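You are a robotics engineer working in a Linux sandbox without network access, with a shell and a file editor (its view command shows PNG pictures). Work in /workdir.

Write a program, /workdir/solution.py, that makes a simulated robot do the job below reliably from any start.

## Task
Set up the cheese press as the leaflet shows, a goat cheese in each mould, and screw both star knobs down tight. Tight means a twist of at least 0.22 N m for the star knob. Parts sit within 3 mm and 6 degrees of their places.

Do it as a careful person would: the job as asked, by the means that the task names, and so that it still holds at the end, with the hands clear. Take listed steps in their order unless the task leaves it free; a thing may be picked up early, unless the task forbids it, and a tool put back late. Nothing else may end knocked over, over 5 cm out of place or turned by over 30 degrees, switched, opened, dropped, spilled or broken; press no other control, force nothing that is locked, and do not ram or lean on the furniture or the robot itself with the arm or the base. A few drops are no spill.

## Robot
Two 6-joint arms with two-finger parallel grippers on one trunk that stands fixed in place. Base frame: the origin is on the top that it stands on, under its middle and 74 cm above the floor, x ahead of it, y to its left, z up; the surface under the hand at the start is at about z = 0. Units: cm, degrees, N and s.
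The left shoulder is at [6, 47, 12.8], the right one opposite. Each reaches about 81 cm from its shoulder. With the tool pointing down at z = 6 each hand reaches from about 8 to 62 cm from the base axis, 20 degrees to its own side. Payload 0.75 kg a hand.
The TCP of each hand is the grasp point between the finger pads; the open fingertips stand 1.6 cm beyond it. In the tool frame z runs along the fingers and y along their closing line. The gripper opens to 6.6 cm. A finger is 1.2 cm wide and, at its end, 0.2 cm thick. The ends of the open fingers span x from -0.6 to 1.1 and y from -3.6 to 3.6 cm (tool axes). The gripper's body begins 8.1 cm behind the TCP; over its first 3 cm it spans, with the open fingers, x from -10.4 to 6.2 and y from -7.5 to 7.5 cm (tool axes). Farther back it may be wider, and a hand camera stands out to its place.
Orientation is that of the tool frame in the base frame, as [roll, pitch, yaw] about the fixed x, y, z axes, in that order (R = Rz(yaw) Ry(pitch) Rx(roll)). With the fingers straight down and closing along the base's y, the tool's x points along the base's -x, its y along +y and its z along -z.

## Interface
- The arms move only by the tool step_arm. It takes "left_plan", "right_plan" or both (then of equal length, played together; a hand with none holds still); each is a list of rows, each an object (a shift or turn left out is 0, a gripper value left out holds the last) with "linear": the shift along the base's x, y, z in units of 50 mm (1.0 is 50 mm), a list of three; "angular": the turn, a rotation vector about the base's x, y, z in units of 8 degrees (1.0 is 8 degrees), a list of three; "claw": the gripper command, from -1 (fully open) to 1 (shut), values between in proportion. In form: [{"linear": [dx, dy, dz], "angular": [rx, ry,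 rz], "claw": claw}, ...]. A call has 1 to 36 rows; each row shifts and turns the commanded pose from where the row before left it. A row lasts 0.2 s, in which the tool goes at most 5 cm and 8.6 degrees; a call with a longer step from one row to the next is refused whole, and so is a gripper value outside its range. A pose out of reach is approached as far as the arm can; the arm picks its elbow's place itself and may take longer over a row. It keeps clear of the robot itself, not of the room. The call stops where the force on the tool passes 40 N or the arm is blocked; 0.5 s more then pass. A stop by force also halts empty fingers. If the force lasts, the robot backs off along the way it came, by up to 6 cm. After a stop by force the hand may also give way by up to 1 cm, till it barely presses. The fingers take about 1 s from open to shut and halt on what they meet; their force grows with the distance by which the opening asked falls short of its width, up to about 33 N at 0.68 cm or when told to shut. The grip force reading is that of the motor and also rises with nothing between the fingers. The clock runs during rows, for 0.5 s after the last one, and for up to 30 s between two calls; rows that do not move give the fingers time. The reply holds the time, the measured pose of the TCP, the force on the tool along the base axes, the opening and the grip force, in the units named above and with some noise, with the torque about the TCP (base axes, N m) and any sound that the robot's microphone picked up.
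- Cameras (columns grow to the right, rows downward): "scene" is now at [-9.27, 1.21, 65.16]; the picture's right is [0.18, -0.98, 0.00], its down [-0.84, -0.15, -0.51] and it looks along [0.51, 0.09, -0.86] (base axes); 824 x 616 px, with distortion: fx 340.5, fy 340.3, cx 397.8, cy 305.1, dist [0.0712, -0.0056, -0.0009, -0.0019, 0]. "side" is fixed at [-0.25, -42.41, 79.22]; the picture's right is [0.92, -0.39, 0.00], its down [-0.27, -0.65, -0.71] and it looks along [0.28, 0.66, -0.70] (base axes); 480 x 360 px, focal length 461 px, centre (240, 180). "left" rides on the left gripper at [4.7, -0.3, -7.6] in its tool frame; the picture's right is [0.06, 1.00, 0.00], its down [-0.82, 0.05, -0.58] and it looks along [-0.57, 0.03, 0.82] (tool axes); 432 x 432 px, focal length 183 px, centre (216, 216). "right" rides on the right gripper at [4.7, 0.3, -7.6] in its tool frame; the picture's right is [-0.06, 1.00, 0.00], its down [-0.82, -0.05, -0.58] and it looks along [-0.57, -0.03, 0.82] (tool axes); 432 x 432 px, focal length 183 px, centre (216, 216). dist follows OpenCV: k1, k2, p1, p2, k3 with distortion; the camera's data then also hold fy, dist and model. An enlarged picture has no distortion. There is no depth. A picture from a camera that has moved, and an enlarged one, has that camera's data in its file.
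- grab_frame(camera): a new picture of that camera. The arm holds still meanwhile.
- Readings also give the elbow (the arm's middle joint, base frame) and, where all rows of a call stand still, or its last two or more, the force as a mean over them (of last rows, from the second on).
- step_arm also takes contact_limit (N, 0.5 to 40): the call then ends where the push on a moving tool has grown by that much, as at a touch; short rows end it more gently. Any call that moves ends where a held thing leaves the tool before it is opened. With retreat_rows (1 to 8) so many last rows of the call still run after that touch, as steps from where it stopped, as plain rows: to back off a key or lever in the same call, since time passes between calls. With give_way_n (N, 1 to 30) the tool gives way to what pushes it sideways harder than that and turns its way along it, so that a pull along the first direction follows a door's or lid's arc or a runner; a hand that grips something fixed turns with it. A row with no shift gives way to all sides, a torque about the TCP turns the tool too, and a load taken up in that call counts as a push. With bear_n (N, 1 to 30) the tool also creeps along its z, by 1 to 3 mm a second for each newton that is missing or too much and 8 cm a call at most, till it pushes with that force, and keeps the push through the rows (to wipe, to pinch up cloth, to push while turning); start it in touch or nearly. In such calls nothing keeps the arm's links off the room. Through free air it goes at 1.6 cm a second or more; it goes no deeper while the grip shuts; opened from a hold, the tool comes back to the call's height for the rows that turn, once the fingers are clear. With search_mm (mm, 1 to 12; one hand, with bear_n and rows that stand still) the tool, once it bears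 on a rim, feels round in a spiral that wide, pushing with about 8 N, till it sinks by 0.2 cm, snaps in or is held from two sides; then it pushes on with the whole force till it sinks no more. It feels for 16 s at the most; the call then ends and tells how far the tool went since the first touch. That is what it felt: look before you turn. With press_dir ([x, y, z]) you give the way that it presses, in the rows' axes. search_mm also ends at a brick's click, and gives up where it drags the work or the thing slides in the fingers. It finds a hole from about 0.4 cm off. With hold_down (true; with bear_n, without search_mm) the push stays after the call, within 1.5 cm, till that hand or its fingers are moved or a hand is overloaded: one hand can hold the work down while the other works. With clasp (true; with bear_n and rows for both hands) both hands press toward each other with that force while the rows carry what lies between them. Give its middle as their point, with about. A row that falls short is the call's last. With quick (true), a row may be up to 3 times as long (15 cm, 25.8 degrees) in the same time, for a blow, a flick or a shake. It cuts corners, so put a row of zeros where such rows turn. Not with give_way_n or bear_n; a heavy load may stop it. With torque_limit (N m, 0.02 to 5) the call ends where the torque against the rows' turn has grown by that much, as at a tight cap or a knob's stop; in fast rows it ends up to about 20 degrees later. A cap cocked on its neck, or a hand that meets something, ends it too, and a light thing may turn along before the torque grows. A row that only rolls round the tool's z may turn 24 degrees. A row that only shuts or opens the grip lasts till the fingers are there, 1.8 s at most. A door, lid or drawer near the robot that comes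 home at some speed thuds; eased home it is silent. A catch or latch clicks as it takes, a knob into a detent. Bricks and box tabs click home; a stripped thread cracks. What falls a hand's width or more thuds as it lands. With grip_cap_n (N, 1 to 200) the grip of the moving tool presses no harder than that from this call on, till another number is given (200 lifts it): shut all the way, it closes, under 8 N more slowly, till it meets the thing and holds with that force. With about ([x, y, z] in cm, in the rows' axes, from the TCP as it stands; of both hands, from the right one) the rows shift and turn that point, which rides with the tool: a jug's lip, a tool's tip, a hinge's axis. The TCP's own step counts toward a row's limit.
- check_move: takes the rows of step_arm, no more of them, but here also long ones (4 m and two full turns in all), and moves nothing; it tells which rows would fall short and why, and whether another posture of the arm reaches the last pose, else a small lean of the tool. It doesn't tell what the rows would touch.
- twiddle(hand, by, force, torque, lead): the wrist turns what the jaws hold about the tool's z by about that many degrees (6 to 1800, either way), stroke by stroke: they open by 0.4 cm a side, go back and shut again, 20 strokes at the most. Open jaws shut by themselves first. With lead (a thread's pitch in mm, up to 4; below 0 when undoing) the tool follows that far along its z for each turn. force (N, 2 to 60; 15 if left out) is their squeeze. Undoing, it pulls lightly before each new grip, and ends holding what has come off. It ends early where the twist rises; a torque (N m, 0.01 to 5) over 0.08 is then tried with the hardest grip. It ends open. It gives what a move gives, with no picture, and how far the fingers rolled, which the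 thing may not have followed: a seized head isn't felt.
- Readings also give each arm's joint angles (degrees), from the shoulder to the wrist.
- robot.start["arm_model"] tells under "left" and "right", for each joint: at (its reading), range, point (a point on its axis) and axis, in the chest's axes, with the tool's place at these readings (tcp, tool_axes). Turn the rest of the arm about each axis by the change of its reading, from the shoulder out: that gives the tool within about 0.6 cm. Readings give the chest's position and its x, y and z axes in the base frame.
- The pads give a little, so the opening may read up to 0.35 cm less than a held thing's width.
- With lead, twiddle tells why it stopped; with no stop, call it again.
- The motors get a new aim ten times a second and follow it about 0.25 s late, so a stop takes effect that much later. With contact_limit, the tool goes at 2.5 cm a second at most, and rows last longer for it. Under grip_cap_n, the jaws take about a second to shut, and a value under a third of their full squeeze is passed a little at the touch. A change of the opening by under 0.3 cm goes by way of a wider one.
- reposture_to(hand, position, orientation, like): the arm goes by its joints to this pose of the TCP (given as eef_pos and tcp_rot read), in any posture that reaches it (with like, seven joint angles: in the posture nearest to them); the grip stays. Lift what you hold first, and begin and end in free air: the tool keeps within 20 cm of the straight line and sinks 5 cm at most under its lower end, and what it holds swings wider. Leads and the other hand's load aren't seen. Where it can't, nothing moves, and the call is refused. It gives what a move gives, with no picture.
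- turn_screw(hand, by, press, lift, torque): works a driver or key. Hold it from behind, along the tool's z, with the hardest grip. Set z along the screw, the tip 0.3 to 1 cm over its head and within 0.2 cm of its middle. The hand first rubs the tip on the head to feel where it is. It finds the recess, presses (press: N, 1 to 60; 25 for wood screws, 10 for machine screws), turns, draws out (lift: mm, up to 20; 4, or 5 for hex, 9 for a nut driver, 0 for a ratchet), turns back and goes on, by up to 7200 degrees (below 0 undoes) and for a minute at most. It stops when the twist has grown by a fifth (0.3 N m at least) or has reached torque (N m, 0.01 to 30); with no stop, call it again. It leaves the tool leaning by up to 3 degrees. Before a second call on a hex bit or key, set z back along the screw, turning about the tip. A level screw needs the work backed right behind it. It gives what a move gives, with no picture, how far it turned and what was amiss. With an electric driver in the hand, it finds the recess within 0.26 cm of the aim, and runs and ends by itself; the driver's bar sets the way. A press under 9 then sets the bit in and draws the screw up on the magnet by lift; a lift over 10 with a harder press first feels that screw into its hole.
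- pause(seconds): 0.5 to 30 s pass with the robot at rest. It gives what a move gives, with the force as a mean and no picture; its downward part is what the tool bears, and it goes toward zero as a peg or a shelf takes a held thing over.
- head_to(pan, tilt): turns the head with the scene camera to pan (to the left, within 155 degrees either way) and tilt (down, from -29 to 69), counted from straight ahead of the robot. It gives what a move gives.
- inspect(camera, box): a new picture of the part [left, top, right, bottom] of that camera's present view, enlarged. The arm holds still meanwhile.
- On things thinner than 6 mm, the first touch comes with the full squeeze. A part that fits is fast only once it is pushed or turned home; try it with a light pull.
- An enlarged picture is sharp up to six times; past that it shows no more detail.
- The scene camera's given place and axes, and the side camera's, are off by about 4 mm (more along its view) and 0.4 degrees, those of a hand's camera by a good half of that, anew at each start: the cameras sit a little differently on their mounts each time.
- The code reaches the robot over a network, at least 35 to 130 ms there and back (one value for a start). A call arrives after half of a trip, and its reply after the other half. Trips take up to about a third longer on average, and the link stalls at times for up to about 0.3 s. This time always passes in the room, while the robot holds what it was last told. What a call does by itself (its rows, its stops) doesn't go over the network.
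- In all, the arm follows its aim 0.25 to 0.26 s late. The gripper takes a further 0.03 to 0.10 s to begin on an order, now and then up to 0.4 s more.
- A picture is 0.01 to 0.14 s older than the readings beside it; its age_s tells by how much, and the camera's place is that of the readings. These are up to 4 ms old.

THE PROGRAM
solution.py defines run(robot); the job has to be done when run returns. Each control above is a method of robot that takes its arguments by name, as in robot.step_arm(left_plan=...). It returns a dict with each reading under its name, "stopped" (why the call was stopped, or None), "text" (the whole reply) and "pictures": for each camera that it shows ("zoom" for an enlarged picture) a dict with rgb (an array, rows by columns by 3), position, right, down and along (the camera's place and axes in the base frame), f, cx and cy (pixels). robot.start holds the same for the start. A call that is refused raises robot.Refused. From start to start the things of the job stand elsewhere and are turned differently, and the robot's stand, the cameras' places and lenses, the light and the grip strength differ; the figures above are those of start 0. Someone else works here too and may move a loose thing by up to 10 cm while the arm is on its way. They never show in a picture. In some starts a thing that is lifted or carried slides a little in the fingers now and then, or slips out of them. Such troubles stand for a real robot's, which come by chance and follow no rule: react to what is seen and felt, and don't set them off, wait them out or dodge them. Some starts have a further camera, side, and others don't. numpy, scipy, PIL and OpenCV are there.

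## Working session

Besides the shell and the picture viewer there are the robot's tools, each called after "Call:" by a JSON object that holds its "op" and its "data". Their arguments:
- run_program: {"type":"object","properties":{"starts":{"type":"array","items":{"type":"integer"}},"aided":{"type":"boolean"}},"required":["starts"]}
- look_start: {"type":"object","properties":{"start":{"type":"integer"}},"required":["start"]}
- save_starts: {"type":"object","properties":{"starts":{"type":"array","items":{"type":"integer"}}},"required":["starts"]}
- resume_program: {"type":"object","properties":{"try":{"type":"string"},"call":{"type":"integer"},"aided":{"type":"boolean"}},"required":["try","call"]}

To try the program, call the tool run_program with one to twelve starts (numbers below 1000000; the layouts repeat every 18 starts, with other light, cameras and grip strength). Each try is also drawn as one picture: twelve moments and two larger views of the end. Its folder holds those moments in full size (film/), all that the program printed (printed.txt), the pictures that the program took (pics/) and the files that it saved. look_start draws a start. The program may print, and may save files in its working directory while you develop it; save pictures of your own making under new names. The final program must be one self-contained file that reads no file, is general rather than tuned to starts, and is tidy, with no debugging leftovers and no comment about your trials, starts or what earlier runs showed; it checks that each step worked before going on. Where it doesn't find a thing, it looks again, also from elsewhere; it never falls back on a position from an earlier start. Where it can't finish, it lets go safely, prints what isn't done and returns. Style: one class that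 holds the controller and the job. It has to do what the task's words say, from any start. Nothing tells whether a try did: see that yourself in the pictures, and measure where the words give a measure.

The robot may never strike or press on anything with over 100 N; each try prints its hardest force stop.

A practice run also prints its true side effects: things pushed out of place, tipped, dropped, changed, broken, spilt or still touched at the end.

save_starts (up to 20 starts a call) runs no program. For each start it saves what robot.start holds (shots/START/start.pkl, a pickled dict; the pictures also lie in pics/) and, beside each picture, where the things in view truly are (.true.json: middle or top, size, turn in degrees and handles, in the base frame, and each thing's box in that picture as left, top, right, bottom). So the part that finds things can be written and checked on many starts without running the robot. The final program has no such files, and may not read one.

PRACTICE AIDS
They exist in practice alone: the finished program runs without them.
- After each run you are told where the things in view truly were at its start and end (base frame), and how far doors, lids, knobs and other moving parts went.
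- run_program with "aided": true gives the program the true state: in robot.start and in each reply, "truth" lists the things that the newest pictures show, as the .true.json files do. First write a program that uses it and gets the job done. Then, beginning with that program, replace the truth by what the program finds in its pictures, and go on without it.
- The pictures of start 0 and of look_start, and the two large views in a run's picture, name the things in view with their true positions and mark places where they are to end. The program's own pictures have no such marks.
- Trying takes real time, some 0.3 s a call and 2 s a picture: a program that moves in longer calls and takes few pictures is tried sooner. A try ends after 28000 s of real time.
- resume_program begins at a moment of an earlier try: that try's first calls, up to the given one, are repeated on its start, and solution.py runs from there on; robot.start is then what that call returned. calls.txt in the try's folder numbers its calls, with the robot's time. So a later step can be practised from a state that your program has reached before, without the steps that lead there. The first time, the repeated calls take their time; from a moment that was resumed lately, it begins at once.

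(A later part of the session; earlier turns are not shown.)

```bash
cd /workdir && cat src/a_vision.py
```

```text
"""Sets up the cheese press: plate, moulds, cheeses, followers, bar, collars, springs, collars and knobs.

The parts are found by fitting their outlines to the pictures. The same fits tell where each hand truly is
and how a part lies in the fingers. Lengths are in cm, angles in degrees; a pose is a 4 x 4 matrix.
"""
import itertools
from types import SimpleNamespace as Record

import cv2
import numpy as np
from scipy.spatial.transform import Rotation

# ---------------------------------------------------------------- poses


def pose(place=(0, 0, 0), turn=(0, 0, 0)):
    """The pose with this origin and rotation vector."""
    T = np.eye(4)
    T[:3, :3] = cv2.Rodrigues(np.radians(np.array(turn, float)))[0]
    T[:3, 3] = place
    return T


def inv(T):
    return np.linalg.inv(T)


def put(T, points):
    return np.asarray(points, float) @ T[:3, :3].T + T[:3, 3]


def shifted(T, step):
    return pose(step) @ T


def moved(T, step, about=None):
    """T after a shift step[:3] and a turn step[3:] about its own origin or a given point."""
    about = T[:3, 3] if about is None else about
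    return pose(about + step[:3], step[3:]) @ pose(-about) @ T


def gap(A, B):
    """The shift and turn that take A to B."""
    return np.r_[B[:3, 3] - A[:3, 3], Rotation.from_matrix(B[:3, :3] @ A[:3, :3].T).as_rotvec(degrees=True)]


def norm(v):
    return float(np.linalg.norm(v))


def yaw_of(T):
    return float(np.degrees(np.arctan2(T[1, 0], T[0, 0])))


def tilt_of(T):
    return float(np.degrees(np.arccos(np.clip(T[2, 2], -1, 1))))


def wrap(angle, period=360):
    return (angle + period / 2) % period - period / 2


# ---------------------------------------------------------------- the shapes of the parts


def prism(rim, z0, z1, bevel, **more):
    """An upright solid with this outline. Its edges are drawn a little inside where they are rounded."""
    along = np.roll(rim, -1, 0) - np.roll(rim, 1, 0)
    along /= np.linalg.norm(along, axis=1, keepdims=True)
    fields = dict(bore=0, sign=1, lines=True, feet=True, creases=True, solid=True, weight=1.0)
    return Record(rim=rim, out=along[:, ::-1] * [1, -1], z0=z0, z1=z1, inset=0.29 * bevel, **{**fields, **more})


def disc(r, z0, z1, x=0.0, bevel=0.0, lobe=0.0, **more):
    a = np.linspace(0, 2 * np.pi, 72 if lobe else int(np.clip(24 * r, 24, 56)), endpoint=False)
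    radius = r + lobe * np.cos(6 * a)
    rim = np.c_[x + radius * np.cos(a), radius * np.sin(a)]
    return prism(rim, z0, z1, bevel, **{'x': x, 'r': r, 'half': None, 'lines': not lobe, **more})


def block(hx, hy, z0, z1, x=0.0, bevel=0.0, **more):
    u = np.linspace(-1, 1, max(5, int(2.2 * hx)) + 2)[1:-1] * hx
    v = np.linspace(-1, 1, max(5, int(3.0 * hy)) + 2)[1:-1] * hy
    sides = [np.c_[u, 0 * u - hy], np.c_[0 * v + hx, v], np.c_[-u, 0 * u + hy], np.c_[0 * v - hx, -v]]
    solid = prism(np.vstack(sides) + [x, 0], z0, z1, bevel, x=x, r=None, half=(hx, hy), lines=False, **more)
    solid.out = np.vstack([np.tile(n, (len(s), 1)) for s, n in zip(sides, [(0, -1), (1, 0), (0, 1), (-1, 0)])])
    return solid


def ring(r, z, x=0.0, **more):
    """The rim of a hole or a face: an edge without a solid."""
    return disc(r, z, z, x, solid=False, lines=False, feet=False, **{'sign': 0, **more})


def flat(corners, z):
    """A chain of edges at the height z, drawn with its solid on the left."""
    sides = [np.linspace(a, b, int(3 * norm(np.subtract(b, a))) + 9)[1:-1] for a, b in zip(corners, corners[1:])]
    chain = prism(np.vstack(sides), z, z, 0, x=0, r=None, solid=False, lines=False, feet=False)
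    chain.out = np.vstack([np.tile((s[1] - s[0])[::-1] * [1, -1] / norm(s[1] - s[0]), (len(s), 1)) for s in sides])
    return chain


BASE_TOP, ROD_X, ROD_TOP, POCKET_X, OPEN = 2.35, 13.5, 18.6, 6.6, 6.6
STAIRS = [*range(13), 14, 16, 19, 23, 28, 35]
SHAPES = {
    'base': [block(16, 5.5, 0, BASE_TOP, bevel=0.28, creases=False)]
    + [disc(0.385, 3.0, 16.2, s * ROD_X, sign=0, feet=False, creases=False, weight=0.3) for s in (-1, 1)]
    + [disc(0.385, 16.2, ROD_TOP - 0.1, s * ROD_X, sign=0, feet=False, creases=False) for s in (-1, 1)],
    'plate': [block(11, 3.1, 0, 1.08)] + [ring(2.66, 1.08, k * POCKET_X) for k in (-1, 0, 1)]
    + [block(0.25, 1.4, 1.0, 3.0, s * 10.75, bevel=0.1, feet=False, weight=0.0) for s in (-1, 1)],
    'mould': [disc(2.6, 0, 5.6, bore=2.4, sign=0, bevel=0.05, creases=False), ring(2.37, 5.6, sign=1)],
    'cheese': [disc(2.15, 0, 3.8, bevel=0.2, sign=0)],
    'follower': [disc(2.25, 0, 0.75, bevel=0.15, creases=False), disc(0.85, 0.75, 4, bevel=0.1, feet=False, sign=0, weight=0.4)],
    'bar': [block(15.5, 1.7, 0, 1.56)] + [ring(0.46, 1.56, s * ROD_X, weight=1.6) for s in (-1, 1)],
    'collar': [disc(1.39, 0, 0.75, bevel=0.05, creases=False), ring(0.45, 0.75)],
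    'spring': [disc(0.88, 0, 3.5, bevel=0.15, creases=False), ring(0.58, 3.4)],
    'knob': [disc(1.75, 1.35, 2.22, lobe=0.19, bevel=0.1, creases=False), disc(0.8, 0, 1.3, weight=0.0)],
    'board': [block(12.5, 4.28, 0, 1.12, bevel=0.3, creases=False)],
    'turret': [disc(11, 0, 2.5, weight=0.0), disc(6.5, 2.5, 16, weight=0.0)],
    'trunk': [disc(5, 0, 4, weight=0.0), disc(2.5, 4, 60, weight=0.0)],
    'leaflet': [block(10, 60, 0, z1, 10 + 0.5 * z0, weight=0.0) for z0, z1 in zip(STAIRS, STAIRS[1:])],
    'fingers': [flat([(1.25, 0.35), (0.85, 1.55), (-0.2, 1.55), (-0.9, -3.1)], s * OPEN / 2) for s in (-1, 1)],
}
# The mix of log red, green and blue in which a part stands out, and the contrast that makes a clear edge.
TINTS = {
    'base': ((1, -0.6, -0.4), 0.10), 'bar': ((1, -0.6, -0.4), 0.10), 'plate': ((-1, 0.8, 0.2), 0.25),
    'mould': ((-0.3, -0.4, -0.3), 0.12), 'cheese': ((1, 0.3, -1), 0.2), 'follower': ((0.4, 0.6, -1), 0.3),
    'collar': ((-0.4, -0.4, -0.2), 0.2), 'knob': ((-0.4, -0.4, -0.2), 0.2), 'spring': ((1, -1, 0), 0.3),
    'board': ((-1, 0, 1), 0.3), 'fingers': ((-0.4, -0.4, -0.2), 0.3),
}
SYMMETRY = {'base': 180, 'plate': 180, 'bar': 180, 'board': 180, 'knob': 60}


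def new_part(kind, T):
    return Record(kind=kind, T=T, state='loose', score=0.0)


def height(kind):
    return max(s.z1 for s in SHAPES[kind])


def edges_of(part, eye):
    """Points on the edges that face the eye: place, tangent, outward direction, sign and weight of each."""
    eye = put(inv(part.T), eye)
    rows = []

    def add(points, tangent, out, sign, weight, keep):
        n = len(points)
        rows.append(np.c_[points, np.broadcast_to(tangent, (n, 3)), np.broadcast_to(out, (n, 3)),
                          np.broadcast_to(sign, n), np.broadcast_to(weight, n)][keep])

    for s in SHAPES[part.kind]:
        if not s.weight:
            continue
        n = len(s.rim)
        facing = ((eye[:2] - s.rim) * s.out).sum(1) > 0
        tangent = np.c_[-s.out[:, 1], s.out[:, 0], np.zeros(n)]
        for z, up in ((s.z1, 1), (s.z0, -1))[:1 + s.feet]:
            face = (eye[2] - z) * up > 0
            points = np.c_[s.rim - s.inset * s.out, np.full(n, z - up * s.inset)]
            if not s.solid:
                add(points, tangent, np.c_[s.out, np.zeros(n)], s.sign, s.weight, np.full(n, face or not s.r))
                continue
            out = np.c_[s.out, np.full(n, up)]
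            add(points, tangent, out, s.sign, s.weight, facing != face)
            add(points, tangent, out, 0, 0.4 * s.weight, facing & face & s.creases)
        way = eye[:2] - (s.x, 0)
        if s.lines and norm(way) > 1.05 * s.r:
            z = np.linspace(s.z0, s.z1, int(np.clip(5 * (s.z1 - s.z0), 3, 14)) + 2)[1:-1]
            for side in (-1, 1):
                a = np.arctan2(way[1], way[0]) + side * np.arccos(s.r / norm(way))
                out = np.array([np.cos(a), np.sin(a), 0])
                add(np.outer(z, (0, 0, 1)) + s.r * out + (s.x, 0, 0), (0, 0, 1), out, s.sign, s.weight, z == z)
    E = np.vstack(rows)
    R = part.T[:3, :3]
    return np.c_[put(part.T, E[:, :3]), E[:, 3:6] @ R.T, E[:, 6:9] @ R.T, E[:, 9:]]


def hides(part, points, eye, margin):
    """Which of the points the part, grown by the margin, hides from the eye."""
    back = inv(part.T)
    P = put(back, points)
    D = put(back, eye) - P
    D[np.abs(D) < 1e-6] = 1e-6
    hidden = np.zeros(len(P), bool)
    for s in SHAPES[part.kind]:
        if not s.solid:
            continue
        Q = P - (s.x, 0, 0)
        slack = margin - s.inset
        spans = [(2, s.z0 - min(slack, 0), s.z1 + min(slack, 0))]
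        if s.half:
            spans += [(k, -s.half[k] - slack, s.half[k] + slack) for k in (0, 1)]
        t0, t1 = np.zeros(len(P)), np.ones(len(P))
        for k, low, high in spans:
            a, b = (low - Q[:, k]) / D[:, k], (high - Q[:, k]) / D[:, k]
            t0, t1 = np.maximum(t0, np.minimum(a, b)), np.minimum(t1, np.maximum(a, b))
        hit = t0 < t1
        if s.r:
            def off(t):
                return np.hypot(Q[:, 0] + t * D[:, 0], Q[:, 1] + t * D[:, 1])
            nearest = -(Q[:, :2] * D[:, :2]).sum(1) / (D[:, :2] ** 2).sum(1)
            hit &= (off(np.clip(nearest, t0, t1)) < s.r + slack) & (np.maximum(off(t0), off(t1)) > s.bore - slack)
        hidden |= hit
    return hidden


# ---------------------------------------------------------------- pictures


def new_view(picture):
    """A picture with its camera; the pose's axes are the picture's right, its down and the line of sight."""
    u, _, vt = np.linalg.svd(np.array([picture['right'], picture['down'], picture['along']], float).T)
    T = pose(picture['position'])
    T[:3, :3] = u @ vt
    rgb = cv2.GaussianBlur(np.asarray(picture['rgb'], np.float32), (0, 0), 0.8)
    return Record(T=T, f=picture['f'], centre=np.array([picture['cx'], picture['cy']]) - 0.5, rgb=rgb,
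                  log=np.log(rgb + 12), free=np.ones(rgb.shape[:2], np.uint8))


def project(view, points):
    q = (np.asarray(points, float) - view.T[:3, 3]) @ view.T[:3, :3]
    return q[..., :2] / np.maximum(q[..., 2:], 0.1) * view.f + view.centre


def on_level(view, pixels, z):
    """Where the lines of sight of these pixels meet the height z."""
    pixels = np.asarray(pixels, float)
    rays = np.concatenate([(pixels - view.centre) / view.f, np.ones(pixels.shape[:-1] + (1,))], -1) @ view.T[:3, :3].T
    return view.T[:3, 3] + rays * ((z - view.T[2, 3]) / np.minimum(rays[..., 2:], -1e-3))


def sample(image, pixels):
    """The image's values at a two-dimensional array of places."""
    pixels = np.clip(pixels, -9, 9999).astype(np.float32)
    return cv2.remap(image, pixels[..., 0], pixels[..., 1], cv2.INTER_LINEAR, borderMode=cv2.BORDER_REPLICATE)


def in_view(view, pixels, border=3):
    h, w = view.free.shape
    u, v = np.rint(np.clip(pixels, -9, 9999)).astype(int).T
    inside = (u >= border) & (u < w - border) & (v >= border) & (v < h - border)
    return (inside & (view.free[np.clip(v, 0, h - 1), np.clip(u, 0, w - 1)] > 0)).T


def outline(view, part, others=()):
    """The edge points of a part that the view shows, with their pixels and outward normals in the picture."""
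    eye = view.T[:3, 3]
    E = edges_of(part, eye)
    E = E[in_view(view, project(view, E[:, :3])) & ((E[:, :3] - eye) @ view.T[:3, 2] > 1)]
    for other in others:
        if len(E):
            E = E[~hides(other, E[:, :3], eye, -0.04 if other is part else 0.12)]
    P = E[:, :3]
    uv = project(view, P)
    along = project(view, P + 0.01 * E[:, 3:6]) - uv
    n = along[:, ::-1] * [1, -1] / (np.linalg.norm(along, axis=1, keepdims=True) + 1e-9)
    n *= np.where(((project(view, P + 0.01 * E[:, 6:9]) - uv) * n).sum(1) < 0, -1, 1)[:, None]
    return Record(P=P, uv=uv, n=n, sign=E[:, 9], weight=E[:, 10])


def contrast(view, kind, line, at, width):
    """How clear an edge there is at each of the places tried for each point of the outline: up to 1."""
    mix, clear = TINTS[kind]
    step = sample(view.log, at - width * line.n[:, None]) - sample(view.log, at + width * line.n[:, None])
    signed = np.clip(step @ np.float32(mix) / clear, -0.5, 1)
    step = np.abs(step)
    any_way = np.minimum(np.maximum(np.maximum(step[..., 0], step[..., 1]), step[..., 2]) / 0.16, 1) * 1.3 - 0.3
    return np.where(line.sign[:, None] > 0, signed, any_way) * in_view(view, at, 0)


def search(view, parts, others, reach, about, budget=500, leads=1):
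    """The common motion of the parts, within reach in each of six ways, that lays them best on the view's edges.

    It goes from coarse to fine, follows so many leads, and gives the motion as a pose and the outlines' match there.
    """
    lines = [(p.kind, outline(view, p, others)) for p in parts]
    stride = 1 + sum(len(line.P) for _, line in lines) // 300
    lines = [(kind, Record(**{k: v[::stride] for k, v in vars(line).items()})) for kind, line in lines if len(line.P) > 3]
    ways = np.flatnonzero(reach)

    def refine(motion, reach, leads):
        flows = []
        for _, line in lines:
            line.uv = project(view, put(motion, line.P))
            flows.append(np.stack([project(view, put(moved(motion, 0.01 * np.eye(6)[k], about), line.P)) - line.uv
                                   for k in ways], 1) * 100)
        pace = np.sqrt(np.median((np.vstack(flows) ** 2).sum(2), 0)) + 1e-6
        width = 1.3
        while np.prod(2 * np.ceil(reach * pace / width) + 1) > budget:
            width *= 1.15
        axes = [np.linspace(-r, r, 2 * int(np.ceil(r * p / width)) + 1) for r, p in zip(reach, pace)]
        steps = np.stack(np.meshgrid(*axes), -1).reshape(-1, len(ways))
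        total = sum(line.weight @ contrast(view, kind, line, line.uv[:, None] + steps @ flow, max(1.5, 0.8 * width))
                    for (kind, line), flow in zip(lines, flows)) / max(sum(line.weight.sum() for _, line in lines), 12)
        doubts, results = 0.02 * ((steps / reach) ** 2).sum(1), []
        for _ in range(leads if width > 1.6 else 1):
            k = (total - doubts).argmax()
            result = moved(motion, steps[k] @ np.eye(6)[ways], about), float(total[k])
            if width > 1.6:
                result = refine(result[0], np.minimum(0.7 * reach, 1.4 * width / pace), 1)
            results.append((result[1] - doubts[k], result))
            doubts[(np.abs(steps - steps[k]) * pace < 1.6 * width).all(1)] = 9
        return max(results, key=lambda pair: pair[0])[1]
    return refine(np.eye(4), np.array(reach, float)[ways], leads) if lines else (np.eye(4), 0.0)


def nearest_edges(view, kind, line, reach):
    """For each point of the outline, how far along its normal the picture's edge lies, and how clear it is."""
    s = np.arange(-reach - 1.5, reach + 1.6, 0.5)
    at = line.uv[:, None] + s[:, None] * line.n[:, None]
    side = (line.n[:, ::-1] * [1, -1])[:, None]
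    profile = (sample(view.rgb, at - side) + sample(view.rgb, at) + sample(view.rgb, at + side)) / 3
    slope = np.linalg.norm(profile[:, 3:-1] - profile[:, 1:-3], axis=2)
    log = np.log(profile + 12)
    step = log[:, :-6] - log[:, 6:]
    mix, clear = TINTS[kind]
    clarity = np.where(line.sign[:, None] > 0, step @ np.float32(mix) / clear, np.abs(step).max(2) / 0.12)
    a, b, c = slope[:, :-2], slope[:, 1:-1], slope[:, 2:]
    merit = (b >= a) & (b >= c) & (clarity > 0.3)
    merit = merit * np.sqrt(b * np.clip(clarity, 0, 1.5)) * np.exp(-0.7 * (s[3:-3] / reach) ** 2)
    pick = np.arange(len(merit)), merit.argmax(1)
    a, b, c = a[pick], b[pick], c[pick]
    offset = s[3:-3][pick[1]] + np.clip(0.25 * (a - c) / np.minimum(a - 2 * b + c, -1e-3), -0.5, 0.5)
    return offset, np.clip(clarity[pick], 0, 1) * (merit[pick] > 0)


def fit(views, parts, others=(), camera=None, reaches=(4, 2.5, 2)):
    """Moves parts, and the views' common camera, till the outlines lie on the pictures' edges.

    parts holds (part, spread) pairs; a spread gives the six standard deviations of its pose, as camera does.
    Each part gets a score: the share of its outline that was found.
    """
    spreads = np.concatenate([np.zeros(6) if camera is None else camera] + [s for _, s in parts]).astype(float)
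    free = spreads > 0
    total = np.zeros(len(spreads))
    for reach in reaches:
        A, residuals, sigmas, weights, owners, shown = [], [], [], [], [], []
        for view in views:
            eye, R = view.T[:3, 3], view.T[:3, :3]
            for k, (part, _) in enumerate(parts):
                line = outline(view, part, others)
                if not len(line.P):
                    continue
                offset, clarity = nearest_edges(view, part.kind, line, reach)
                q = (line.P - eye) @ R
                scale = view.f / q[:, 2]
                g = np.c_[line.n, -(line.n * q[:, :2]).sum(1) / q[:, 2]] * scale[:, None] @ R.T
                rows = np.zeros((len(g), len(spreads)))
                rows[:, :6] = -np.c_[g, np.radians(np.cross(line.P - eye, g))]
                rows[:, 6 * k + 6:6 * k + 12] = np.c_[g, np.radians(np.cross(line.P - part.T[:3, 3], g))]
                A.append(rows[:, free])
                residuals.append(offset)
                sigmas.append(np.hypot(0.35, 0.012 * scale))
                weights.append(line.weight * clarity)
                shown.append(line.weight)
                owners.append(np.full(len(g), k))
        for part, _ in parts:
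            part.score = part.shown = 0.0
        if not A:
            return
        A, (r, sigma, weight, owner, shown) = np.vstack(A), map(np.concatenate, (residuals, sigmas, weights, owners, shown))
        x = np.zeros(free.sum())
        for softness in np.linspace(reach / 2, 0, 6) if free.any() else ():
            w = weight / (1 + ((r - A @ x) / (1.3 * sigma + softness)) ** 2) ** 2 / (2 * sigma) ** 2
            x = np.linalg.solve((A.T * w) @ A + np.diag(spreads[free] ** -2.0),
                                A.T @ (w * r) - total[free] / spreads[free] ** 2)
        step = np.zeros(len(spreads))
        step[free] = x
        total += step
        for view in views:
            view.T = moved(view.T, step[:6])
        found = np.minimum(2 * weight, shown) * (np.abs(r - A @ x) < 0.3 + 1.5 * sigma)
        for k, (part, _) in enumerate(parts):
            part.T = moved(part.T, step[6 * k + 6:6 * k + 12])
            part.shown = float(shown[owner == k].sum())
            part.score = float(found[owner == k].sum() / max(part.shown, 12))


def on_table(kind, spread):
    """The spread of a part that stands on a level surface."""
    return np.array([spread, spread, 0, 0, 0, (kind in SYMMETRY) * spread * (30 if kind == 'knob' else 5)])


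def settle_on(view, part, others, reach, turn=0.0):
    """Slides and turns a standing part to where the view shows it; gives the match of its outline."""
    turn = 30 if part.kind == 'knob' else turn * (part.kind in SYMMETRY)
    motion, match = search(view, [part], others, (reach, reach, 0, 0, 0, turn), part.T[:3, 3], 1500 if turn else 500)
    part.T = motion @ part.T
    return match
```

```bash
cd /workdir && cat src/a2_find.py src/b_arm.py
```

```text
# ---------------------------------------------------------------- finding parts anywhere on the table

CELL = 0.25
TABLE = np.stack(np.meshgrid(np.arange(0, 60, CELL), np.arange(-34, 60, CELL), indexing='ij'), -1)
# Colours against the table's, in log units: brightness, red over green, yellow over blue.
HUE_AXES = np.float32([(1 / 6, 1 / 6, 1 / 6), (1, -1, 0), (0.5, 0.5, -1)])
HUES = {'table': (0, 0, 0), 'wood': (-0.12, 0.16, 0.24), 'teal': (-0.15, -0.5, -0.43), 'grey': (-0.33, -0.07, -0.15),
        'cream': (0.2, -0.04, -0.02), 'yellow': (-0.1, 0.11, 0.55), 'red': (-0.33, 0.54, 0.16),
        'blue': (-0.18, -0.29, -0.49)}
# For each kind, in the order of search: its colour, and the height at which that fills its footprint.
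LOOKS = {'base': ('wood', BASE_TOP), 'plate': ('teal', 1), 'bar': ('wood', 1.2), 'board': ('blue', 1), 'mould': ('grey', 5.6),
         'cheese': ('cream', 3.8), 'follower': ('yellow', 0.75), 'spring': ('red', 1.8), 'knob': ('grey', 1.9),
         'collar': ('grey', 0.5)}


def likeness(views, kind, foot):
    """A map of the table that tells where the views show the kind's colour at the kind's height."""
    colour, z = LOOKS[kind]
    share, count = np.zeros((2,) + TABLE.shape[:2], np.float32)
    for view in views:
        pixels = project(view, np.dstack([TABLE, np.full(share.shape, foot + z)]))
        shown = in_view(view, pixels, 0)
        if shown.sum() > 100:
            hues = sample(view.log, pixels)[shown] @ HUE_AXES.T
            hues -= np.median(hues[::7], 0)
            bare = (np.abs(hues) < (0.2, 0.05, 0.06)).all(1)
            plane = np.c_[TABLE[shown], np.ones(len(hues))]
            hues[:, 0] -= plane @ np.linalg.lstsq(plane[bare][::7], hues[bare][::7, 0], rcond=None)[0]
            votes = {name: 1 / (((hues - np.float32(hue)) ** 2).sum(1) + 0.002) ** 2 for name, hue in HUES.items()}
            share[shown] += votes[colour] / sum(votes.values())
            count += shown
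    return share / np.maximum(count, 1)


def stencil(kind, yaw):
    """Weights that sum a map over the kind's footprint, less a band around it."""
    solid = SHAPES[kind][0]
    n = int(np.abs(solid.rim).max() * 1.1 / CELL) + 6
    grid = np.stack(np.meshgrid(*[np.arange(-n, n + 1) * CELL] * 2, indexing='ij'), -1) @ pose(turn=(0, 0, yaw))[:2, :2]
    outside = (np.abs(grid) - solid.half).max(2) if solid.half else np.linalg.norm(grid, axis=2) - solid.r
    inner, band = outside < -0.1, (outside > 0.3) & (outside < 1.1)
    return np.float32(inner / inner.sum() - 0.7 * band / band.sum())


def candidates(views, kind, foot):
    """The likeliest places for parts of this kind, with how well the colours fit there."""
    share = likeness(views, kind, foot)
    yaws = np.arange(0, 180, 4) if SHAPES[kind][0].half else [0]
    maps = np.stack([cv2.filter2D(share, -1, stencil(kind, yaw), borderType=cv2.BORDER_CONSTANT) for yaw in yaws])
    best = maps.max(0)
    for _ in range(3 if len(yaws) > 1 else 14):
        cell = np.unravel_index(best.argmax(), best.shape)
        if best[cell] < 0.12:
            return
        yield new_part(kind, pose((*TABLE[cell], foot), (0, 0, yaws[maps[:, cell[0], cell[1]].argmax()]))), best[cell]
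        best[np.linalg.norm(TABLE - TABLE[cell], axis=2) < 2.5] = 0


def beside(part, points):
    """For each solid of a standing part and each point, the level distance between them, and the solids' tops."""
    P = put(inv(part.T), points)
    gaps, tops = [], []
    for s in SHAPES[part.kind]:
        if s.solid:
            Q = np.abs(P[..., :2] - (s.x, 0))
            gaps.append(np.linalg.norm(np.maximum(Q - s.half, 0), axis=-1) if s.half else np.linalg.norm(Q, axis=-1) - s.r)
            tops.append(part.T[2, 3] + s.z1)
    return np.array(gaps), np.array(tops)


def overlaps(a, b):
    """Whether two parts would fill the same space."""
    return any(((gaps < 0.01) & (tops > p.T[2, 3] + 0.3)[:, None]).any() and q.T[2, 3] < p.T[2, 3] + height(p.kind) - 0.3
               for p, q in ((a, b), (b, a))
               for gaps, tops in [beside(q, put(p.T, np.c_[0.8 * SHAPES[p.kind][0].rim, np.zeros(len(SHAPES[p.kind][0].rim))]))])


def stand(part, others):
    """Sets a part on the board where it is over it, else on the table."""
    raised = any(o.kind == 'board' and beside(o, part.T[:3, 3])[0][0] < 0.01 for o in others)
    part.T[2, 3] = raised * height('board')


def find_parts(views, wanted, known, least=0.55):
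    """Up to the wanted number of each kind, apart from the parts that are known already."""
    found = []
    for kind in filter(wanted.get, LOOKS):
        around, tried = known + found, []
        feet = (height('board'), 0) if kind == 'cheese' else (0,)
        for part, colour in (pair for foot in feet for pair in candidates(views, kind, foot)):
            sure = [p for merit, p in tried if merit > 0.78]
            if len(sure) >= wanted[kind]:
                break
            if any(overlaps(part, other) for other in around + sure):
                continue
            clearest = max(views, key=lambda view: len(outline(view, part).P))
            for _ in feet:
                stand(part, around)
                match = settle_on(clearest, part, around + [part], 0.9, 4)
            if match > 0.4 and not any(overlaps(part, other) for other in around + sure):
                fit(views, [(part, on_table(kind, 0.3))], around + [part], reaches=(4, 2.5))
                tried.append((0.6 * part.score + 0.25 * match + 0.15 * colour, part))
        for merit, part in sorted(tried, key=lambda pair: -pair[0]):
            room = sum(p.kind == kind for p in found) < wanted[kind] and not any(overlaps(part, p) for p in found)
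            if room and merit > least - 0.15 * (kind == 'board'):
                found.append(part)
    return found


# ---------------------------------------------------------------- the arms

JOINTS = [0, 1, 3, 4, 5, 6]
# How far an arm may differ from its readings: the joints' zeros, the sag of three joints, the arm's place and lean.
ARM_SPREAD = np.r_[[2.0, 2.0, 2.5, 3.5, 3.5, 3.5], [0.7, 1.5, 0.7], [0.5, 0.5, 0.4, 0.3, 0.3]]


def new_arm(name, model, chest):
    axes = np.array(model['axis'], float)[JOINTS]
    tool = pose(model['tcp'])
    tool[:3, :3] = Rotation.from_matrix(np.array(model['tool_axes']).T).as_matrix()
    points = np.array(model['point'], float)[JOINTS]
    return Record(name=name, axes=axes / np.linalg.norm(axes, axis=1, keepdims=True), points=points, chest=pose(chest),
                  tool=tool, at=np.array(model['at'], float)[JOINTS], limits=np.array(model['range'], float)[JOINTS],
                  shoulder=points[1] + chest, wrist=put(inv(tool), points[4]), errors=np.zeros(len(ARM_SPREAD)),
                  doubt=np.diag(ARM_SPREAD ** 2), local=np.zeros(6), lead=np.zeros(6), mount=None, calibrated=False,
                  held=None, grip=None)


def chain(arm, q):
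    """The tool's pose as it is read at these joint angles, and each joint's axis and place."""
    T, axes, points = arm.chest, [], []
    for axis, point, angle in zip(arm.axes, arm.points, q - arm.at):
        axes.append(T[:3, :3] @ axis)
        points.append(T[:3, :3] @ point + T[:3, 3])
        step = pose(turn=axis * angle)
        step[:3, 3] = point - step[:3, :3] @ point
        T = T @ step
    return T @ arm.tool, np.array(axes), np.array(points)


def model_pose(arm, q, e):
    """Where the tool is when the joints read q, if the arm's errors are e."""
    T, axes, points = chain(arm, q)

    def load(joint, place):
        lever = (place - points[joint]) / 30
        return lever[0] * axes[joint, 1] - lever[1] * axes[joint, 0]
    sag = [0, e[6] * (load(1, points[2]) + load(1, points[4])), e[7] * load(2, points[4]), 0, e[8] * load(4, T[:3, 3]), 0]
    return moved(chain(arm, q + e[:6] + sag)[0], np.r_[e[9:], 0], points[0])


def true_pose(arm, q=None):
    """Where the tool truly is, now or at these joint readings."""
    return moved(model_pose(arm, arm.q if q is None else q, arm.errors), arm.local)


def learn(arm, q, seen):
    """Updates the arm's errors from the pose in which its tool was seen to be at these joint readings."""
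    prior, doubt = arm.errors, arm.doubt + np.diag((0.01 * ARM_SPREAD) ** 2)
    for _ in range(2):
        expected = model_pose(arm, q, arm.errors)
        H = np.stack([gap(expected, model_pose(arm, q, arm.errors + 0.01 * e)) * 100 for e in np.eye(len(prior))], 1)
        gain = doubt @ H.T @ np.linalg.inv(H @ doubt @ H.T + np.diag(np.square([0.15] * 3 + [0.3] * 3)))
        arm.errors = prior + gain @ (gap(expected, seen) + H @ (arm.errors - prior))
    arm.doubt = doubt - gain @ H @ doubt
    arm.local = gap(model_pose(arm, q, arm.errors), seen)


def joints_for(arm, goal, q, as_read=False):
    """The joint readings, near q, that bring the tool to the goal; None where it is out of reach."""
    q = np.array(q, float)
    for _ in range(14):
        T, axes, points = chain(arm, q)
        miss = gap(T if as_read else true_pose(arm, q), goal)
        if norm(miss[:3]) < 0.003 and norm(miss[3:]) < 0.015:
            return q
        J = np.c_[np.radians(np.cross(axes, T[:3, 3] - points)), axes].T
        step = np.linalg.solve(J.T @ J + 1e-5 * np.eye(6), J.T @ miss)
        q = q + step * min(1, 30 / np.abs(step).max())
        if not as_read:
            q = np.clip(q, arm.limits[:, 0] + (3, 3, 24, 3, 3, 3), arm.limits[:, 1] - 3)
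    return None


def facing_down(place, yaw):
    return pose(place, (0, 0, yaw)) @ pose(turn=(0, 180, 0))


def posture_for(arm, goal):
    """A first guess at the joint angles for a pose with the fingers pointing down."""
    way = put(goal, arm.wrist) - arm.shoulder
    heading = np.degrees(np.arctan2(way[1], way[0]))
    q = np.array([heading * arm.axes[0, 2], 10, 80, 0, 90, wrap(yaw_of(goal) - heading - 180) * -arm.axes[0, 2]])
    return q


def straight_yaw(arm, place):
    """The yaw of a part at this place that the hand faces with its wrist not rolled."""
    way = place - arm.shoulder
    yaw = np.degrees(np.arctan2(way[1], way[0]))
    goal = facing_down(place + (0, 0, 4), yaw)
    q = joints_for(arm, goal, posture_for(arm, goal))
    return yaw if q is None else yaw + q[5] * arm.axes[0, 2]


def strain(arm, tool, rise):
    """How awkward a pose is: for the stretch that it takes above it, the wrist's roll and the arm's own turret."""
    wrist = put(tool, arm.wrist) - arm.shoulder
    stretch, roll = norm(wrist + (0, 0, rise)), abs(posture_for(arm, tool)[5])
    tip = norm((tool[:3, 3] - arm.shoulder)[:2])
    room = min(tip - 12.4, 0.63 * tip + 0.37 * norm(wrist[:2]) - 13.7) - 0.07 * min(roll, 60)
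    return (max(stretch - 52, 0) / 4) ** 2 + 99 * (stretch > 60) + (roll / 110) ** 4 + 3 * max(1.5 - room, 0) ** 2


def play_of(arm, q):
    """By how much each joint trails its command through friction, and by how much through the arm's weight."""
    lever = norm((chain(arm, q)[0][:3, 3] - arm.shoulder)[:2])
    return np.array([0.09, 0.016 * lever, 0.3, 0.08, 0.12, 0.05]), np.array([0, 0.022 * lever, 0, 0, 0, 0])


# ---------------------------------------------------------------- the hand and the room that it needs

TIP, PAD_X = 1.55, 0.3
# Cross-sections of a finger in the tool frame: z, least and greatest x, thickness.
FINGER = np.array([(-7.4, -2.3, 2.9, 2.6), (-5.5, -2.3, 2.9, 2.6), (-3.4, -1.2, 2.7, 1.9), (-1.0, -0.7, 1.7, 1.1),
                   (TIP, -0.25, 0.9, 0.22)])


def slab(x0, x1, y, front, back):
    """Points on the front and back of a box in the tool frame."""
    return [(u, v, z) for z, pitch in ((front, 1), (back, 2.5)) for u in np.linspace(x0, x1, int((x1 - x0) / pitch) + 2)
            for v in np.linspace(-y, y, int(2 * y / pitch) + 2)]


BODY = np.array(slab(-3.3, 3.3, 3.9, -7.4, -11) + slab(-2.45, 2.45, 7.4, -7.4, -11) + slab(3.4, 6.3, 0.99, -6.6, -9)
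                + slab(-11.2, -3.3, 2.45, -9.3, -15) + slab(-2.9, 2.9, 2.9, -15, -20))


def finger_points(opening, side, z):
    x0, x1, thick = (np.interp(z, FINGER[:, 0], column) for column in FINGER[:, 1:].T)
    return np.vstack([np.c_[x, side * (opening / 2 + y), z] for x in (x0, (x0 + x1) / 2, x1) for y in (0 * thick, thick)])


def hand_points(opening):
    z = np.linspace(FINGER[0, 0], TIP, 12)
    return np.vstack([BODY, finger_points(opening, -1, z), finger_points(opening, 1, z)])


def part_points(kind):
    return np.vstack([np.c_[s.rim * k, np.full(len(s.rim), z)][::1 if s.half else 3]
                      for s in SHAPES[kind] if s.solid for z in (s.z0, s.z1) for k in (0.5, 1)])


def cover(view, points):
    """Marks what lies between these points as hidden."""
    hull = cv2.convexHull(np.clip(project(view, points), -9000, 9000).astype(np.int32))
    cv2.fillConvexPoly(view.free, hull, 0)
    cv2.polylines(view.free, [hull], True, 0, int(3 + view.f / 80))


def mask_hand(view, opening):
    """Marks what the fingers and their rail cover in a view whose world is the tool's frame."""
    for side in (-1, 1):
        cover(view, finger_points(opening, side, FINGER[1:, 0]))
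    cover(view, [(-6, y, z) for z in (-5.6, -7.3) for y in (-15, 15)])


def mask_part(view, part):
    for s in SHAPES[part.kind]:
        points = put(part.T, np.vstack([np.c_[s.rim, np.full(len(s.rim), z)] for z in (s.z0, s.z1)]))
        ahead = (points - view.T[:3, 3]) @ view.T[:3, 2] > 1
        if ahead.any():
            cover(view, points[ahead])


def clearances(points, parts):
    """For each solid of the parts and each set of points, how far they are apart. Height above counts threefold."""
    rows = []
    for part in parts:
        gaps, tops = beside(part, points)
        room = np.hypot(np.maximum(gaps, 0), 3 * np.maximum(points[..., 2] - tops[:, None, None], 0)).min(2)
        rows.append(room.min(0) if part.kind == 'leaflet' else room)
    return np.vstack(rows)


def lifts(points, parts, margin):
    """By how much each set of points has to rise to pass over the table and the parts."""
    need = 1.0 - points[..., 2]
    for part in parts:
        gaps, tops = beside(part, points)
        need = np.maximum(need, np.where(gaps < margin, tops[:, None, None] + 1.4 - points[..., 2], 0).max(0))
    return np.maximum(need.max(1), 0)


def arch(heights):
    """The lowest curve without dips that lies over these heights."""
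    n = len(heights)
    curve = np.array(heights, float)
    for i in range(n):
        for j in range(i + 2, n):
            curve[i:j + 1] = np.maximum(curve[i:j + 1], np.linspace(heights[i], heights[j], j - i + 1))
    return curve


# For each kind: its width between the pads, and the heights above its foot of the fingertips and of the pinch.
GRIPS = {'plate': (6.2, 0.5, 0.8), 'mould': (5.2, 3.9, 4.7), 'cheese': (4.3, 2.8, 3.3), 'follower': (1.7, 2.1, 2.9),
         'bar': (3.4, 0.3, 0.9), 'collar': (2.8, 0.12, 0.45), 'spring': (1.8, 1.6, 2.4), 'knob': (3.8, 1.0, 1.8)}


def grip_of(kind, lean, side=0):
    """The tool's pose in the frame of a part that it holds, leaning about the closing line and sideways."""
    _, tips, pinch = GRIPS[kind]
    pad = 0 if kind == 'knob' else PAD_X + 0.4 * (lean > 0)
    T = pose((0, 0, pinch), (side, 0, 0)) @ pose(turn=(0, 180 + lean, 0)) @ pose((-pad, 0, pinch - tips - TIP))
    ends = put(T, [(x, y * GRIPS[kind][0] / 2, TIP) for x in FINGER[-1, 1:3] for y in (-1, 1)])
    return shifted(T, (0, 0, tips - ends[:, 2].min()))


def upright(T, place):
    """The pose at this place that stands upright and faces the way that T does."""
    return pose(place, (0, 0, yaw_of(T)))
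```

```bash
cd /workdir && sed -n 1,300p src/c_job.py
```

```text
# ---------------------------------------------------------------- the job

PARK = {'left': (30, 49, 28), 'right': (32, -40, 28)}
OVERVIEWS = {'left': [(28, 26, 25), (24, 36, 24), (34, 22, 24)], 'right': [(27, -10, 25), (22, -16, 25), (32, -16, 24)]}
WANTED = dict(base=1, plate=1, bar=1, board=1, mould=3, cheese=3, follower=3, spring=2, knob=2, collar=4)
SQUEEZE = dict(plate=25, mould=14, cheese=15, follower=20, bar=33, collar=20, spring=14, knob=20)
LONG = ('plate', 'bar')
THREAD, TIGHT = 1.25, 0.3


class Mishap(Exception):
    """A step didn't go as planned."""


def new_slot(kind, on, x, z, mouth, drop=0.1):
    """A place for a part: at x and z on another one. It is entered at the height mouth, and let go at drop."""
    return Record(kind=kind, on=on, T=pose((x, 0, z)), mouth=mouth, drop=drop, part=None, rehearsal=None)


def new_slots():
    """The leaflet's steps in their order."""
    base = new_slot('base', None, 0, 0, 0)
    plate = new_slot('plate', base, 0, 2.4, 0.4)
    moulds = [new_slot('mould', plate, k * POCKET_X, 0.42, 0.68) for k in (1, 0, -1)]
    slots = [base, plate] + moulds
    slots += [new_slot('cheese', mould, 0, 0.4, 5.2) for mould in moulds]
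    slots += [new_slot('follower', mould, 0, 4.2, 1.4, 0.2) for mould in moulds]
    z = 11.0
    for kind, thickness in (('bar', 1.6), ('collar', 0.8), ('spring', 3.6), ('collar', 0.8), ('knob', 0)):
        slots += [new_slot(kind, base, k * ROD_X, z, ROD_TOP - z) for k in ((0,) if kind == 'bar' else (1, -1))]
        z += thickness
    return slots


def seat_of(slot):
    return slot.T if slot.on is None else upright(slot.on.part.T, slot.on.part.T[:3, 3]) @ slot.T


def drop_for(slot, grip):
    """How far over its seat a part is let go: the fingertips stay clear of the seat, and of a mould's rim."""
    tips = put(grip, [(x, 0, TIP) for x in FINGER[-1, 1:3]])[:, 2].min()
    return max(slot.drop, 0.2 - tips + slot.mouth * (slot.kind == 'cheese'))


def gape_for(kind):
    return min(GRIPS[kind][0] + (0.9 if kind == 'bar' else 1.4), OPEN)


def rise_for(kind):
    """How far above its grip the hand is when the fingertips are just clear of the part."""
    return SHAPES[kind][0].z1 + 0.7 - GRIPS[kind][1] if kind == 'plate' else height(kind) + 0.7 - GRIPS[kind][1]


class CheesePress:
    """Moves the arms, keeps track of the parts and builds the press."""

    def __init__(self, robot):
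        self.robot = robot
        self.arms = [new_arm(name, robot.start['arm_model'][name], robot.start['chest position']) for name in PARK]
        self.slots = new_slots()
        self.parts = []
        self.fixtures = [new_part('turret', pose((*arm.shoulder[:2], 0))) for arm in self.arms] + [new_part('trunk', pose())]
        self.head_error = np.eye(4)
        self.failures = []
        self.note(robot.start)

    # ------------------------------------------------------------ moving

    def note(self, reply):
        """Takes over the readings of a reply."""
        for arm in self.arms:
            tool = pose(reply[arm.name + '_eef_pos'])
            tool[:3, :3] = Rotation.from_euler('xyz', reply[arm.name + '_tcp_rot'], degrees=True).as_matrix()
            rough = np.array(reply[arm.name + '_joint angles'])[JOINTS]
            fine = joints_for(arm, tool, rough, as_read=True)
            arm.q = rough if fine is None else fine
            arm.opening = reply[arm.name + '_opening']
            if arm.held:
                arm.held.T = true_pose(arm) @ inv(arm.grip)
        return reply

    def step(self, arm, rows, **options):
        reply = self.note(self.robot.step_arm(**{arm.name + '_plan': rows}, **options))
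        if reply['stopped']:
            arm.lead = np.zeros(6)
            raise Mishap(f'the {arm.name} arm was stopped: {reply["stopped"]}')
        return reply

    def play(self, arm, path, touching=False):
        """Leads the arm through these joint readings; the commands run ahead by the joints' friction and sag."""
        half, sag = play_of(arm, arm.q)
        q, lead = arm.q, arm.lead
        last, rows = chain(arm, q + lead + sag)[0], []
        for target in path:
            half, sag = play_of(arm, target)
            q, lead = target, np.clip(np.clip(lead, -half, half) + (target - q) * half / 0.04, -half, half)
            aim = chain(arm, q + lead + sag)[0]
            way = gap(last, aim)
            n = int(max(norm(way[:3]) / 3.5, norm(way[3:]) / 8)) + 1
            rows += [{'linear': (way[:3] / 5 / n).tolist(), 'angular': (way[3:] / 8 / n).tolist()}] * n
            last = aim
        q0, lead0 = arm.q, arm.lead  # DBG
        for k in range(0, len(rows), 36):
            self.step(arm, rows[k:k + 36])
        self.record(arm, q0, lead0, q, lead, len(rows), touching)  # DBG
        arm.lead = q + lead - arm.q
        if not touching:
            arm.lead = np.clip(arm.lead, -half, half)

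    def line(self, arm, goal):
        """The joint readings along the straight way to a pose."""
        start, path = true_pose(arm), [arm.q]
        way = gap(start, goal)
        n = int(max(norm(way[:3]) / 1.2, norm(way[3:]) / 6)) + 1
        for k in range(1, n + 1):
            path.append(joints_for(arm, moved(start, way * k / n), path[-1]))
            if path[-1] is None:
                raise Mishap(f'the {arm.name} arm is at the end of its reach')
        return path[1:]

    def steer(self, arm, goal, within=0.15):
        """Goes straight to a pose, and corrects till the fingertips and what they hold are that near their places."""
        points = np.array([(0, y * arm.opening / 2, TIP) for y in (-1, 1)])
        if arm.held:
            points = put(inv(arm.grip), np.c_[SHAPES[arm.held.kind][0].rim, 0 * SHAPES[arm.held.kind][0].rim[:, 0]])
        for k in range(8):
            miss = np.linalg.norm((put(goal, points) - put(true_pose(arm), points)) * (1, 1, 0.5), axis=1).max()
            if miss < within * (1 + 0.1 * k):
                break
            self.play(arm, self.line(arm, goal))
        self.log('    steer', k, 'miss %.2f' % miss)  # DBG

    def lower(self, arm, goal, pace):
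        """Lowers the hand in short steps to a pose. It gives the height that is left where something holds it up."""
        left = true_pose(arm)[2, 3] - goal[2, 3]
        for z in np.linspace(left, 0, int(abs(left) / pace) + 2)[1:]:
            for touching in (True, False):
                self.play(arm, self.line(arm, shifted(goal, (0, 0, z))), touching)
                left = true_pose(arm)[2, 3] - goal[2, 3]
                self.log('      lower %.2f' % z, gap(shifted(goal, (0, 0, z)), true_pose(arm)), self.robot.last[arm.name + '_contact_force'])  # DBG
                if left - z < 0.15:
                    break
                arm.lead = np.clip(arm.lead, -play_of(arm, arm.q)[0], play_of(arm, arm.q)[0])
            else:
                break
        return left

    def rise(self, arm, by):
        self.play(arm, self.line(arm, shifted(true_pose(arm), (0, 0, by))))

    def standing(self):
        return [p for p in self.parts if p.state != 'held']

    def obstacles(self, but=None):
        return [p for p in self.standing() + self.fixtures if p is not but]

    def route(self, arm, start, end):
        """Joint readings that lead from start to end over all that lies between; None if the arm can't rise so far."""
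        bulk = hand_points(arm.opening)
        if arm.held:
            bulk = np.vstack([bulk, put(inv(arm.grip), part_points(arm.held.kind))])
        postures = np.linspace(start, end, int((np.abs(end - start) / (3, 3, 3, 6, 6, 7)).max()) + 3)
        tools = [true_pose(arm, q) for q in postures]
        need = np.pad(lifts(np.array([put(T, bulk) for T in tools]), self.obstacles(), 1.5), 1)
        heights = arch(np.max([need[:-2], need[1:-1], need[2:]], 0))
        up, down = (np.linspace(0, h, int(h / 1.5) + 2)[1:] if h else [] for h in heights[[0, -1]])
        stops = [(0, h) for h in up] + list(enumerate(heights)) + [(-1, heights[-1] - h) for h in [0, *down]]
        path = []
        for k, h in stops:
            path.append(joints_for(arm, shifted(tools[k], (0, 0, h)), postures[k]) if h else postures[k])
            if path[-1] is None:
                return None
        return path

    def travel(self, arm, goal):
        """Takes the hand through free air to a pose."""
        end = joints_for(arm, goal, posture_for(arm, goal))
        if end is None:
            raise Mishap(f'the {arm.name} arm is at the end of its reach')
        path = self.route(arm, arm.q, end)
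        ends = [(true_pose(arm), arm.q), (goal, end)]
        for far, angle, (T, q) in itertools.product((7, 14), range(0, 360, 45), ends):
            if path:
                break
            via = joints_for(arm, shifted(T, put(pose(turn=(0, 0, angle)), (far, 0, 0))), q)
            legs = via is not None and (self.route(arm, arm.q, via), self.route(arm, via, end))
            path = legs and all(legs) and legs[0] + legs[1]
            self.log('    via', far, angle, bool(path))  # DBG
        if not path:
            raise Mishap(f'no way is free for the {arm.name} arm')
        self.play(arm, path)

    def park(self, arm):
        if norm(true_pose(arm)[:3, 3] - PARK[arm.name]) > 4:
            self.travel(arm, facing_down(PARK[arm.name], 0))

    def set_gape(self, arm, opening):
        self.step(arm, [{'claw': 1 - 2 * opening / OPEN}])

    # ------------------------------------------------------------ seeing

    def picture(self, camera, middle, size):
        box = [round(float(m + side * s / 2)) for side in (-1, 1) for m, s in zip(middle, size)]
        return new_view(self.robot.inspect(camera=camera, box=box)['pictures']['zoom'])

    def scene_views(self, aims, zoom):
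        whole = new_view(self.robot.grab_frame(camera='scene')['pictures']['scene'])
        size = np.array(whole.free.shape[::-1])
        half = size / zoom / 2
        views = [self.picture('scene', np.clip(project(whole, aim), half, size - half), 2 * half) for aim in aims]
        for view in views:
            view.T = self.head_error @ view.T
        return views

    def missing(self):
        return {kind: n - sum(p.kind == kind for p in self.parts) for kind, n in WANTED.items()}

    def survey(self):
        """Finds all the parts with the head's camera."""
        for arm in self.arms:
            self.park(arm)
        self.note(self.robot.head_to(pan=12, tilt=56))
        views = self.scene_views([(30, 31, 3), (30, -3, 3)], 2.9)
        before = views[0].T
        if not self.parts:
            self.parts = find_parts(views, WANTED, [], 0.45)

        def fit_all(camera, reaches):
            standing = self.standing()
            fit(views, [(p, on_table(p.kind, 0.5 * (p.state == 'loose'))) for p in standing], self.parts, camera, reaches)
        known = self.slots[0].part is not None
        fit_all([0.3 * known, 0.3 * known, 0.6, 0.4, 0.4, 0.3 * known], (7, 5, 4, 3, 2))
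        self.parts = [p for p in self.parts if p.state != 'loose' or p.score > 0.65]
        self.parts += find_parts(views, self.missing(), self.parts)
        fit_all([0.1 * known, 0.1 * known, 0.3, 0.2, 0.2, 0.1 * known], (3, 2))
        self.head_error = views[0].T @ inv(before) @ self.head_error
        self.log('survey', {k: n for k, n in self.missing().items() if n}, ' '.join('%s(%.1f,%.1f):%.2f' % (p.kind[:3], *p.T[:2, 3], p.score) for p in self.parts))  # DBG
        self.draw(views, self.parts)  # DBG
        if not known:
            base, = (p for p in self.parts if p.kind == 'base')
            base.T = upright(pose(turn=(0, 0, wrap(yaw_of(base.T) + 90, 180) - 90)), base.T[:3, 3])
            base.state, self.slots[0].part = 'anchor', base
            edge = max(put(p.T, part_points(p.kind))[:, 0].max() for p in self.parts)
            self.fixtures.append(new_part('leaflet', pose((edge + 1.3, 0, 0))))

    def look_from_head(self, arm):
        """Corrects the hand's pose by how the head's camera shows the long part that it holds over the press."""
        part, base = arm.held, self.slots[0].part
        views = self.scene_views([(part.T[:3, 3] + base.T[:3, 3]) / 2], 3.6)
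        press = [(p, np.zeros(6)) for p in self.parts if p.state in ('anchor', 'set')]
        fit(views, press, self.parts, camera=[0.15, 0.15, 0.1, 0.1, 0.1, 0.15], reaches=(5, 3, 2))
        before = part.T
        fit(views, [(part, np.array([0.06, 0.2, 0.06, 0.15, 0.05, 0.2]))], self.parts, reaches=(6, 4, 3, 2))
        self.log('   head', gap(before, part.T), round(base.score, 2), round(part.score, 2))  # DBG
        self.draw(views, self.parts)  # DBG
        if base.score < 0.3:
            raise Mishap('the base is not where it was')
        if part.score > 0.4:
            arm.local = gap(model_pose(arm, arm.q, arm.errors), part.T @ arm.grip)

    def hand_views(self, arm, aim=None):
        """The hand camera's whole picture and an enlarged part around the aim, with the tool's frame as their world."""
        views = [self.picture(arm.name, (216, 216), (432, 432))]
        if arm.mount is None:
            arm.mount = inv(chain(arm, arm.q)[0]) @ views[0].T
        views[0].T = arm.mount
        if aim is not None:
            middle = np.clip(project(views[0], put(inv(true_pose(arm)), aim)), 80, 352)
            views.append(self.picture(arm.name, middle, (160, 160)))
            views[1].T = arm.mount
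        return views

    def calibrate(self, arm):
        """Learns from the open fingers where the camera sits, and from the parts below where the hand is."""
        self.set_gape(arm, OPEN)
        for place in OVERVIEWS[arm.name]:
            self.travel(arm, facing_down(place, -40 if arm.name == 'left' else 50))
            view, = self.hand_views(arm)
            fingers = new_part('fingers', pose(turn=(90, 0, 0)))
            view.T = inv(search(view, [fingers], [], (0.8, 0.6, 0.8, 0, 0, 0), np.zeros(3), 3000, 8)[0]) @ view.T
            fit([view], [(fingers, np.zeros(6))], camera=[0.2, 0.2, 0.2, 0, 0, 0])
            self.log('mount', arm.name, gap(arm.mount, view.T), round(fingers.score, 2))  # DBG
            if fingers.score > 0.8:
                arm.mount = view.T
                self.look(arm)
                arm.calibrated = True
                return
        raise Mishap(f'the {arm.name} camera does not show the fingers clearly')

    def look_in_hand(self, arm, views):
        """Corrects the held part's place in the fingers, and marks what it covers in the views."""
        stayed, slid = (new_part(arm.held.kind, inv(arm.grip)) for _ in range(2))
        slid.T = search(views[0], [slid], [slid], (0.7, 0, 0.7, 0, 8, 0), np.array([PAD_X, 0, 1]), 1500, 4)[0] @ slid.T
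        for part in (stayed, slid):
            fit(views, [(part, np.array([0.2, 0.05, 0.2, 0.7, 3, 0.5]))], [part])
        part = slid if slid.score > stayed.score + 0.08 else stayed
        self.log('    in hand', gap(inv(arm.grip), part.T), round(stayed.score, 2), round(slid.score, 2), round(part.shown))  # DBG
        self.draw(views, [part])  # DBG
```

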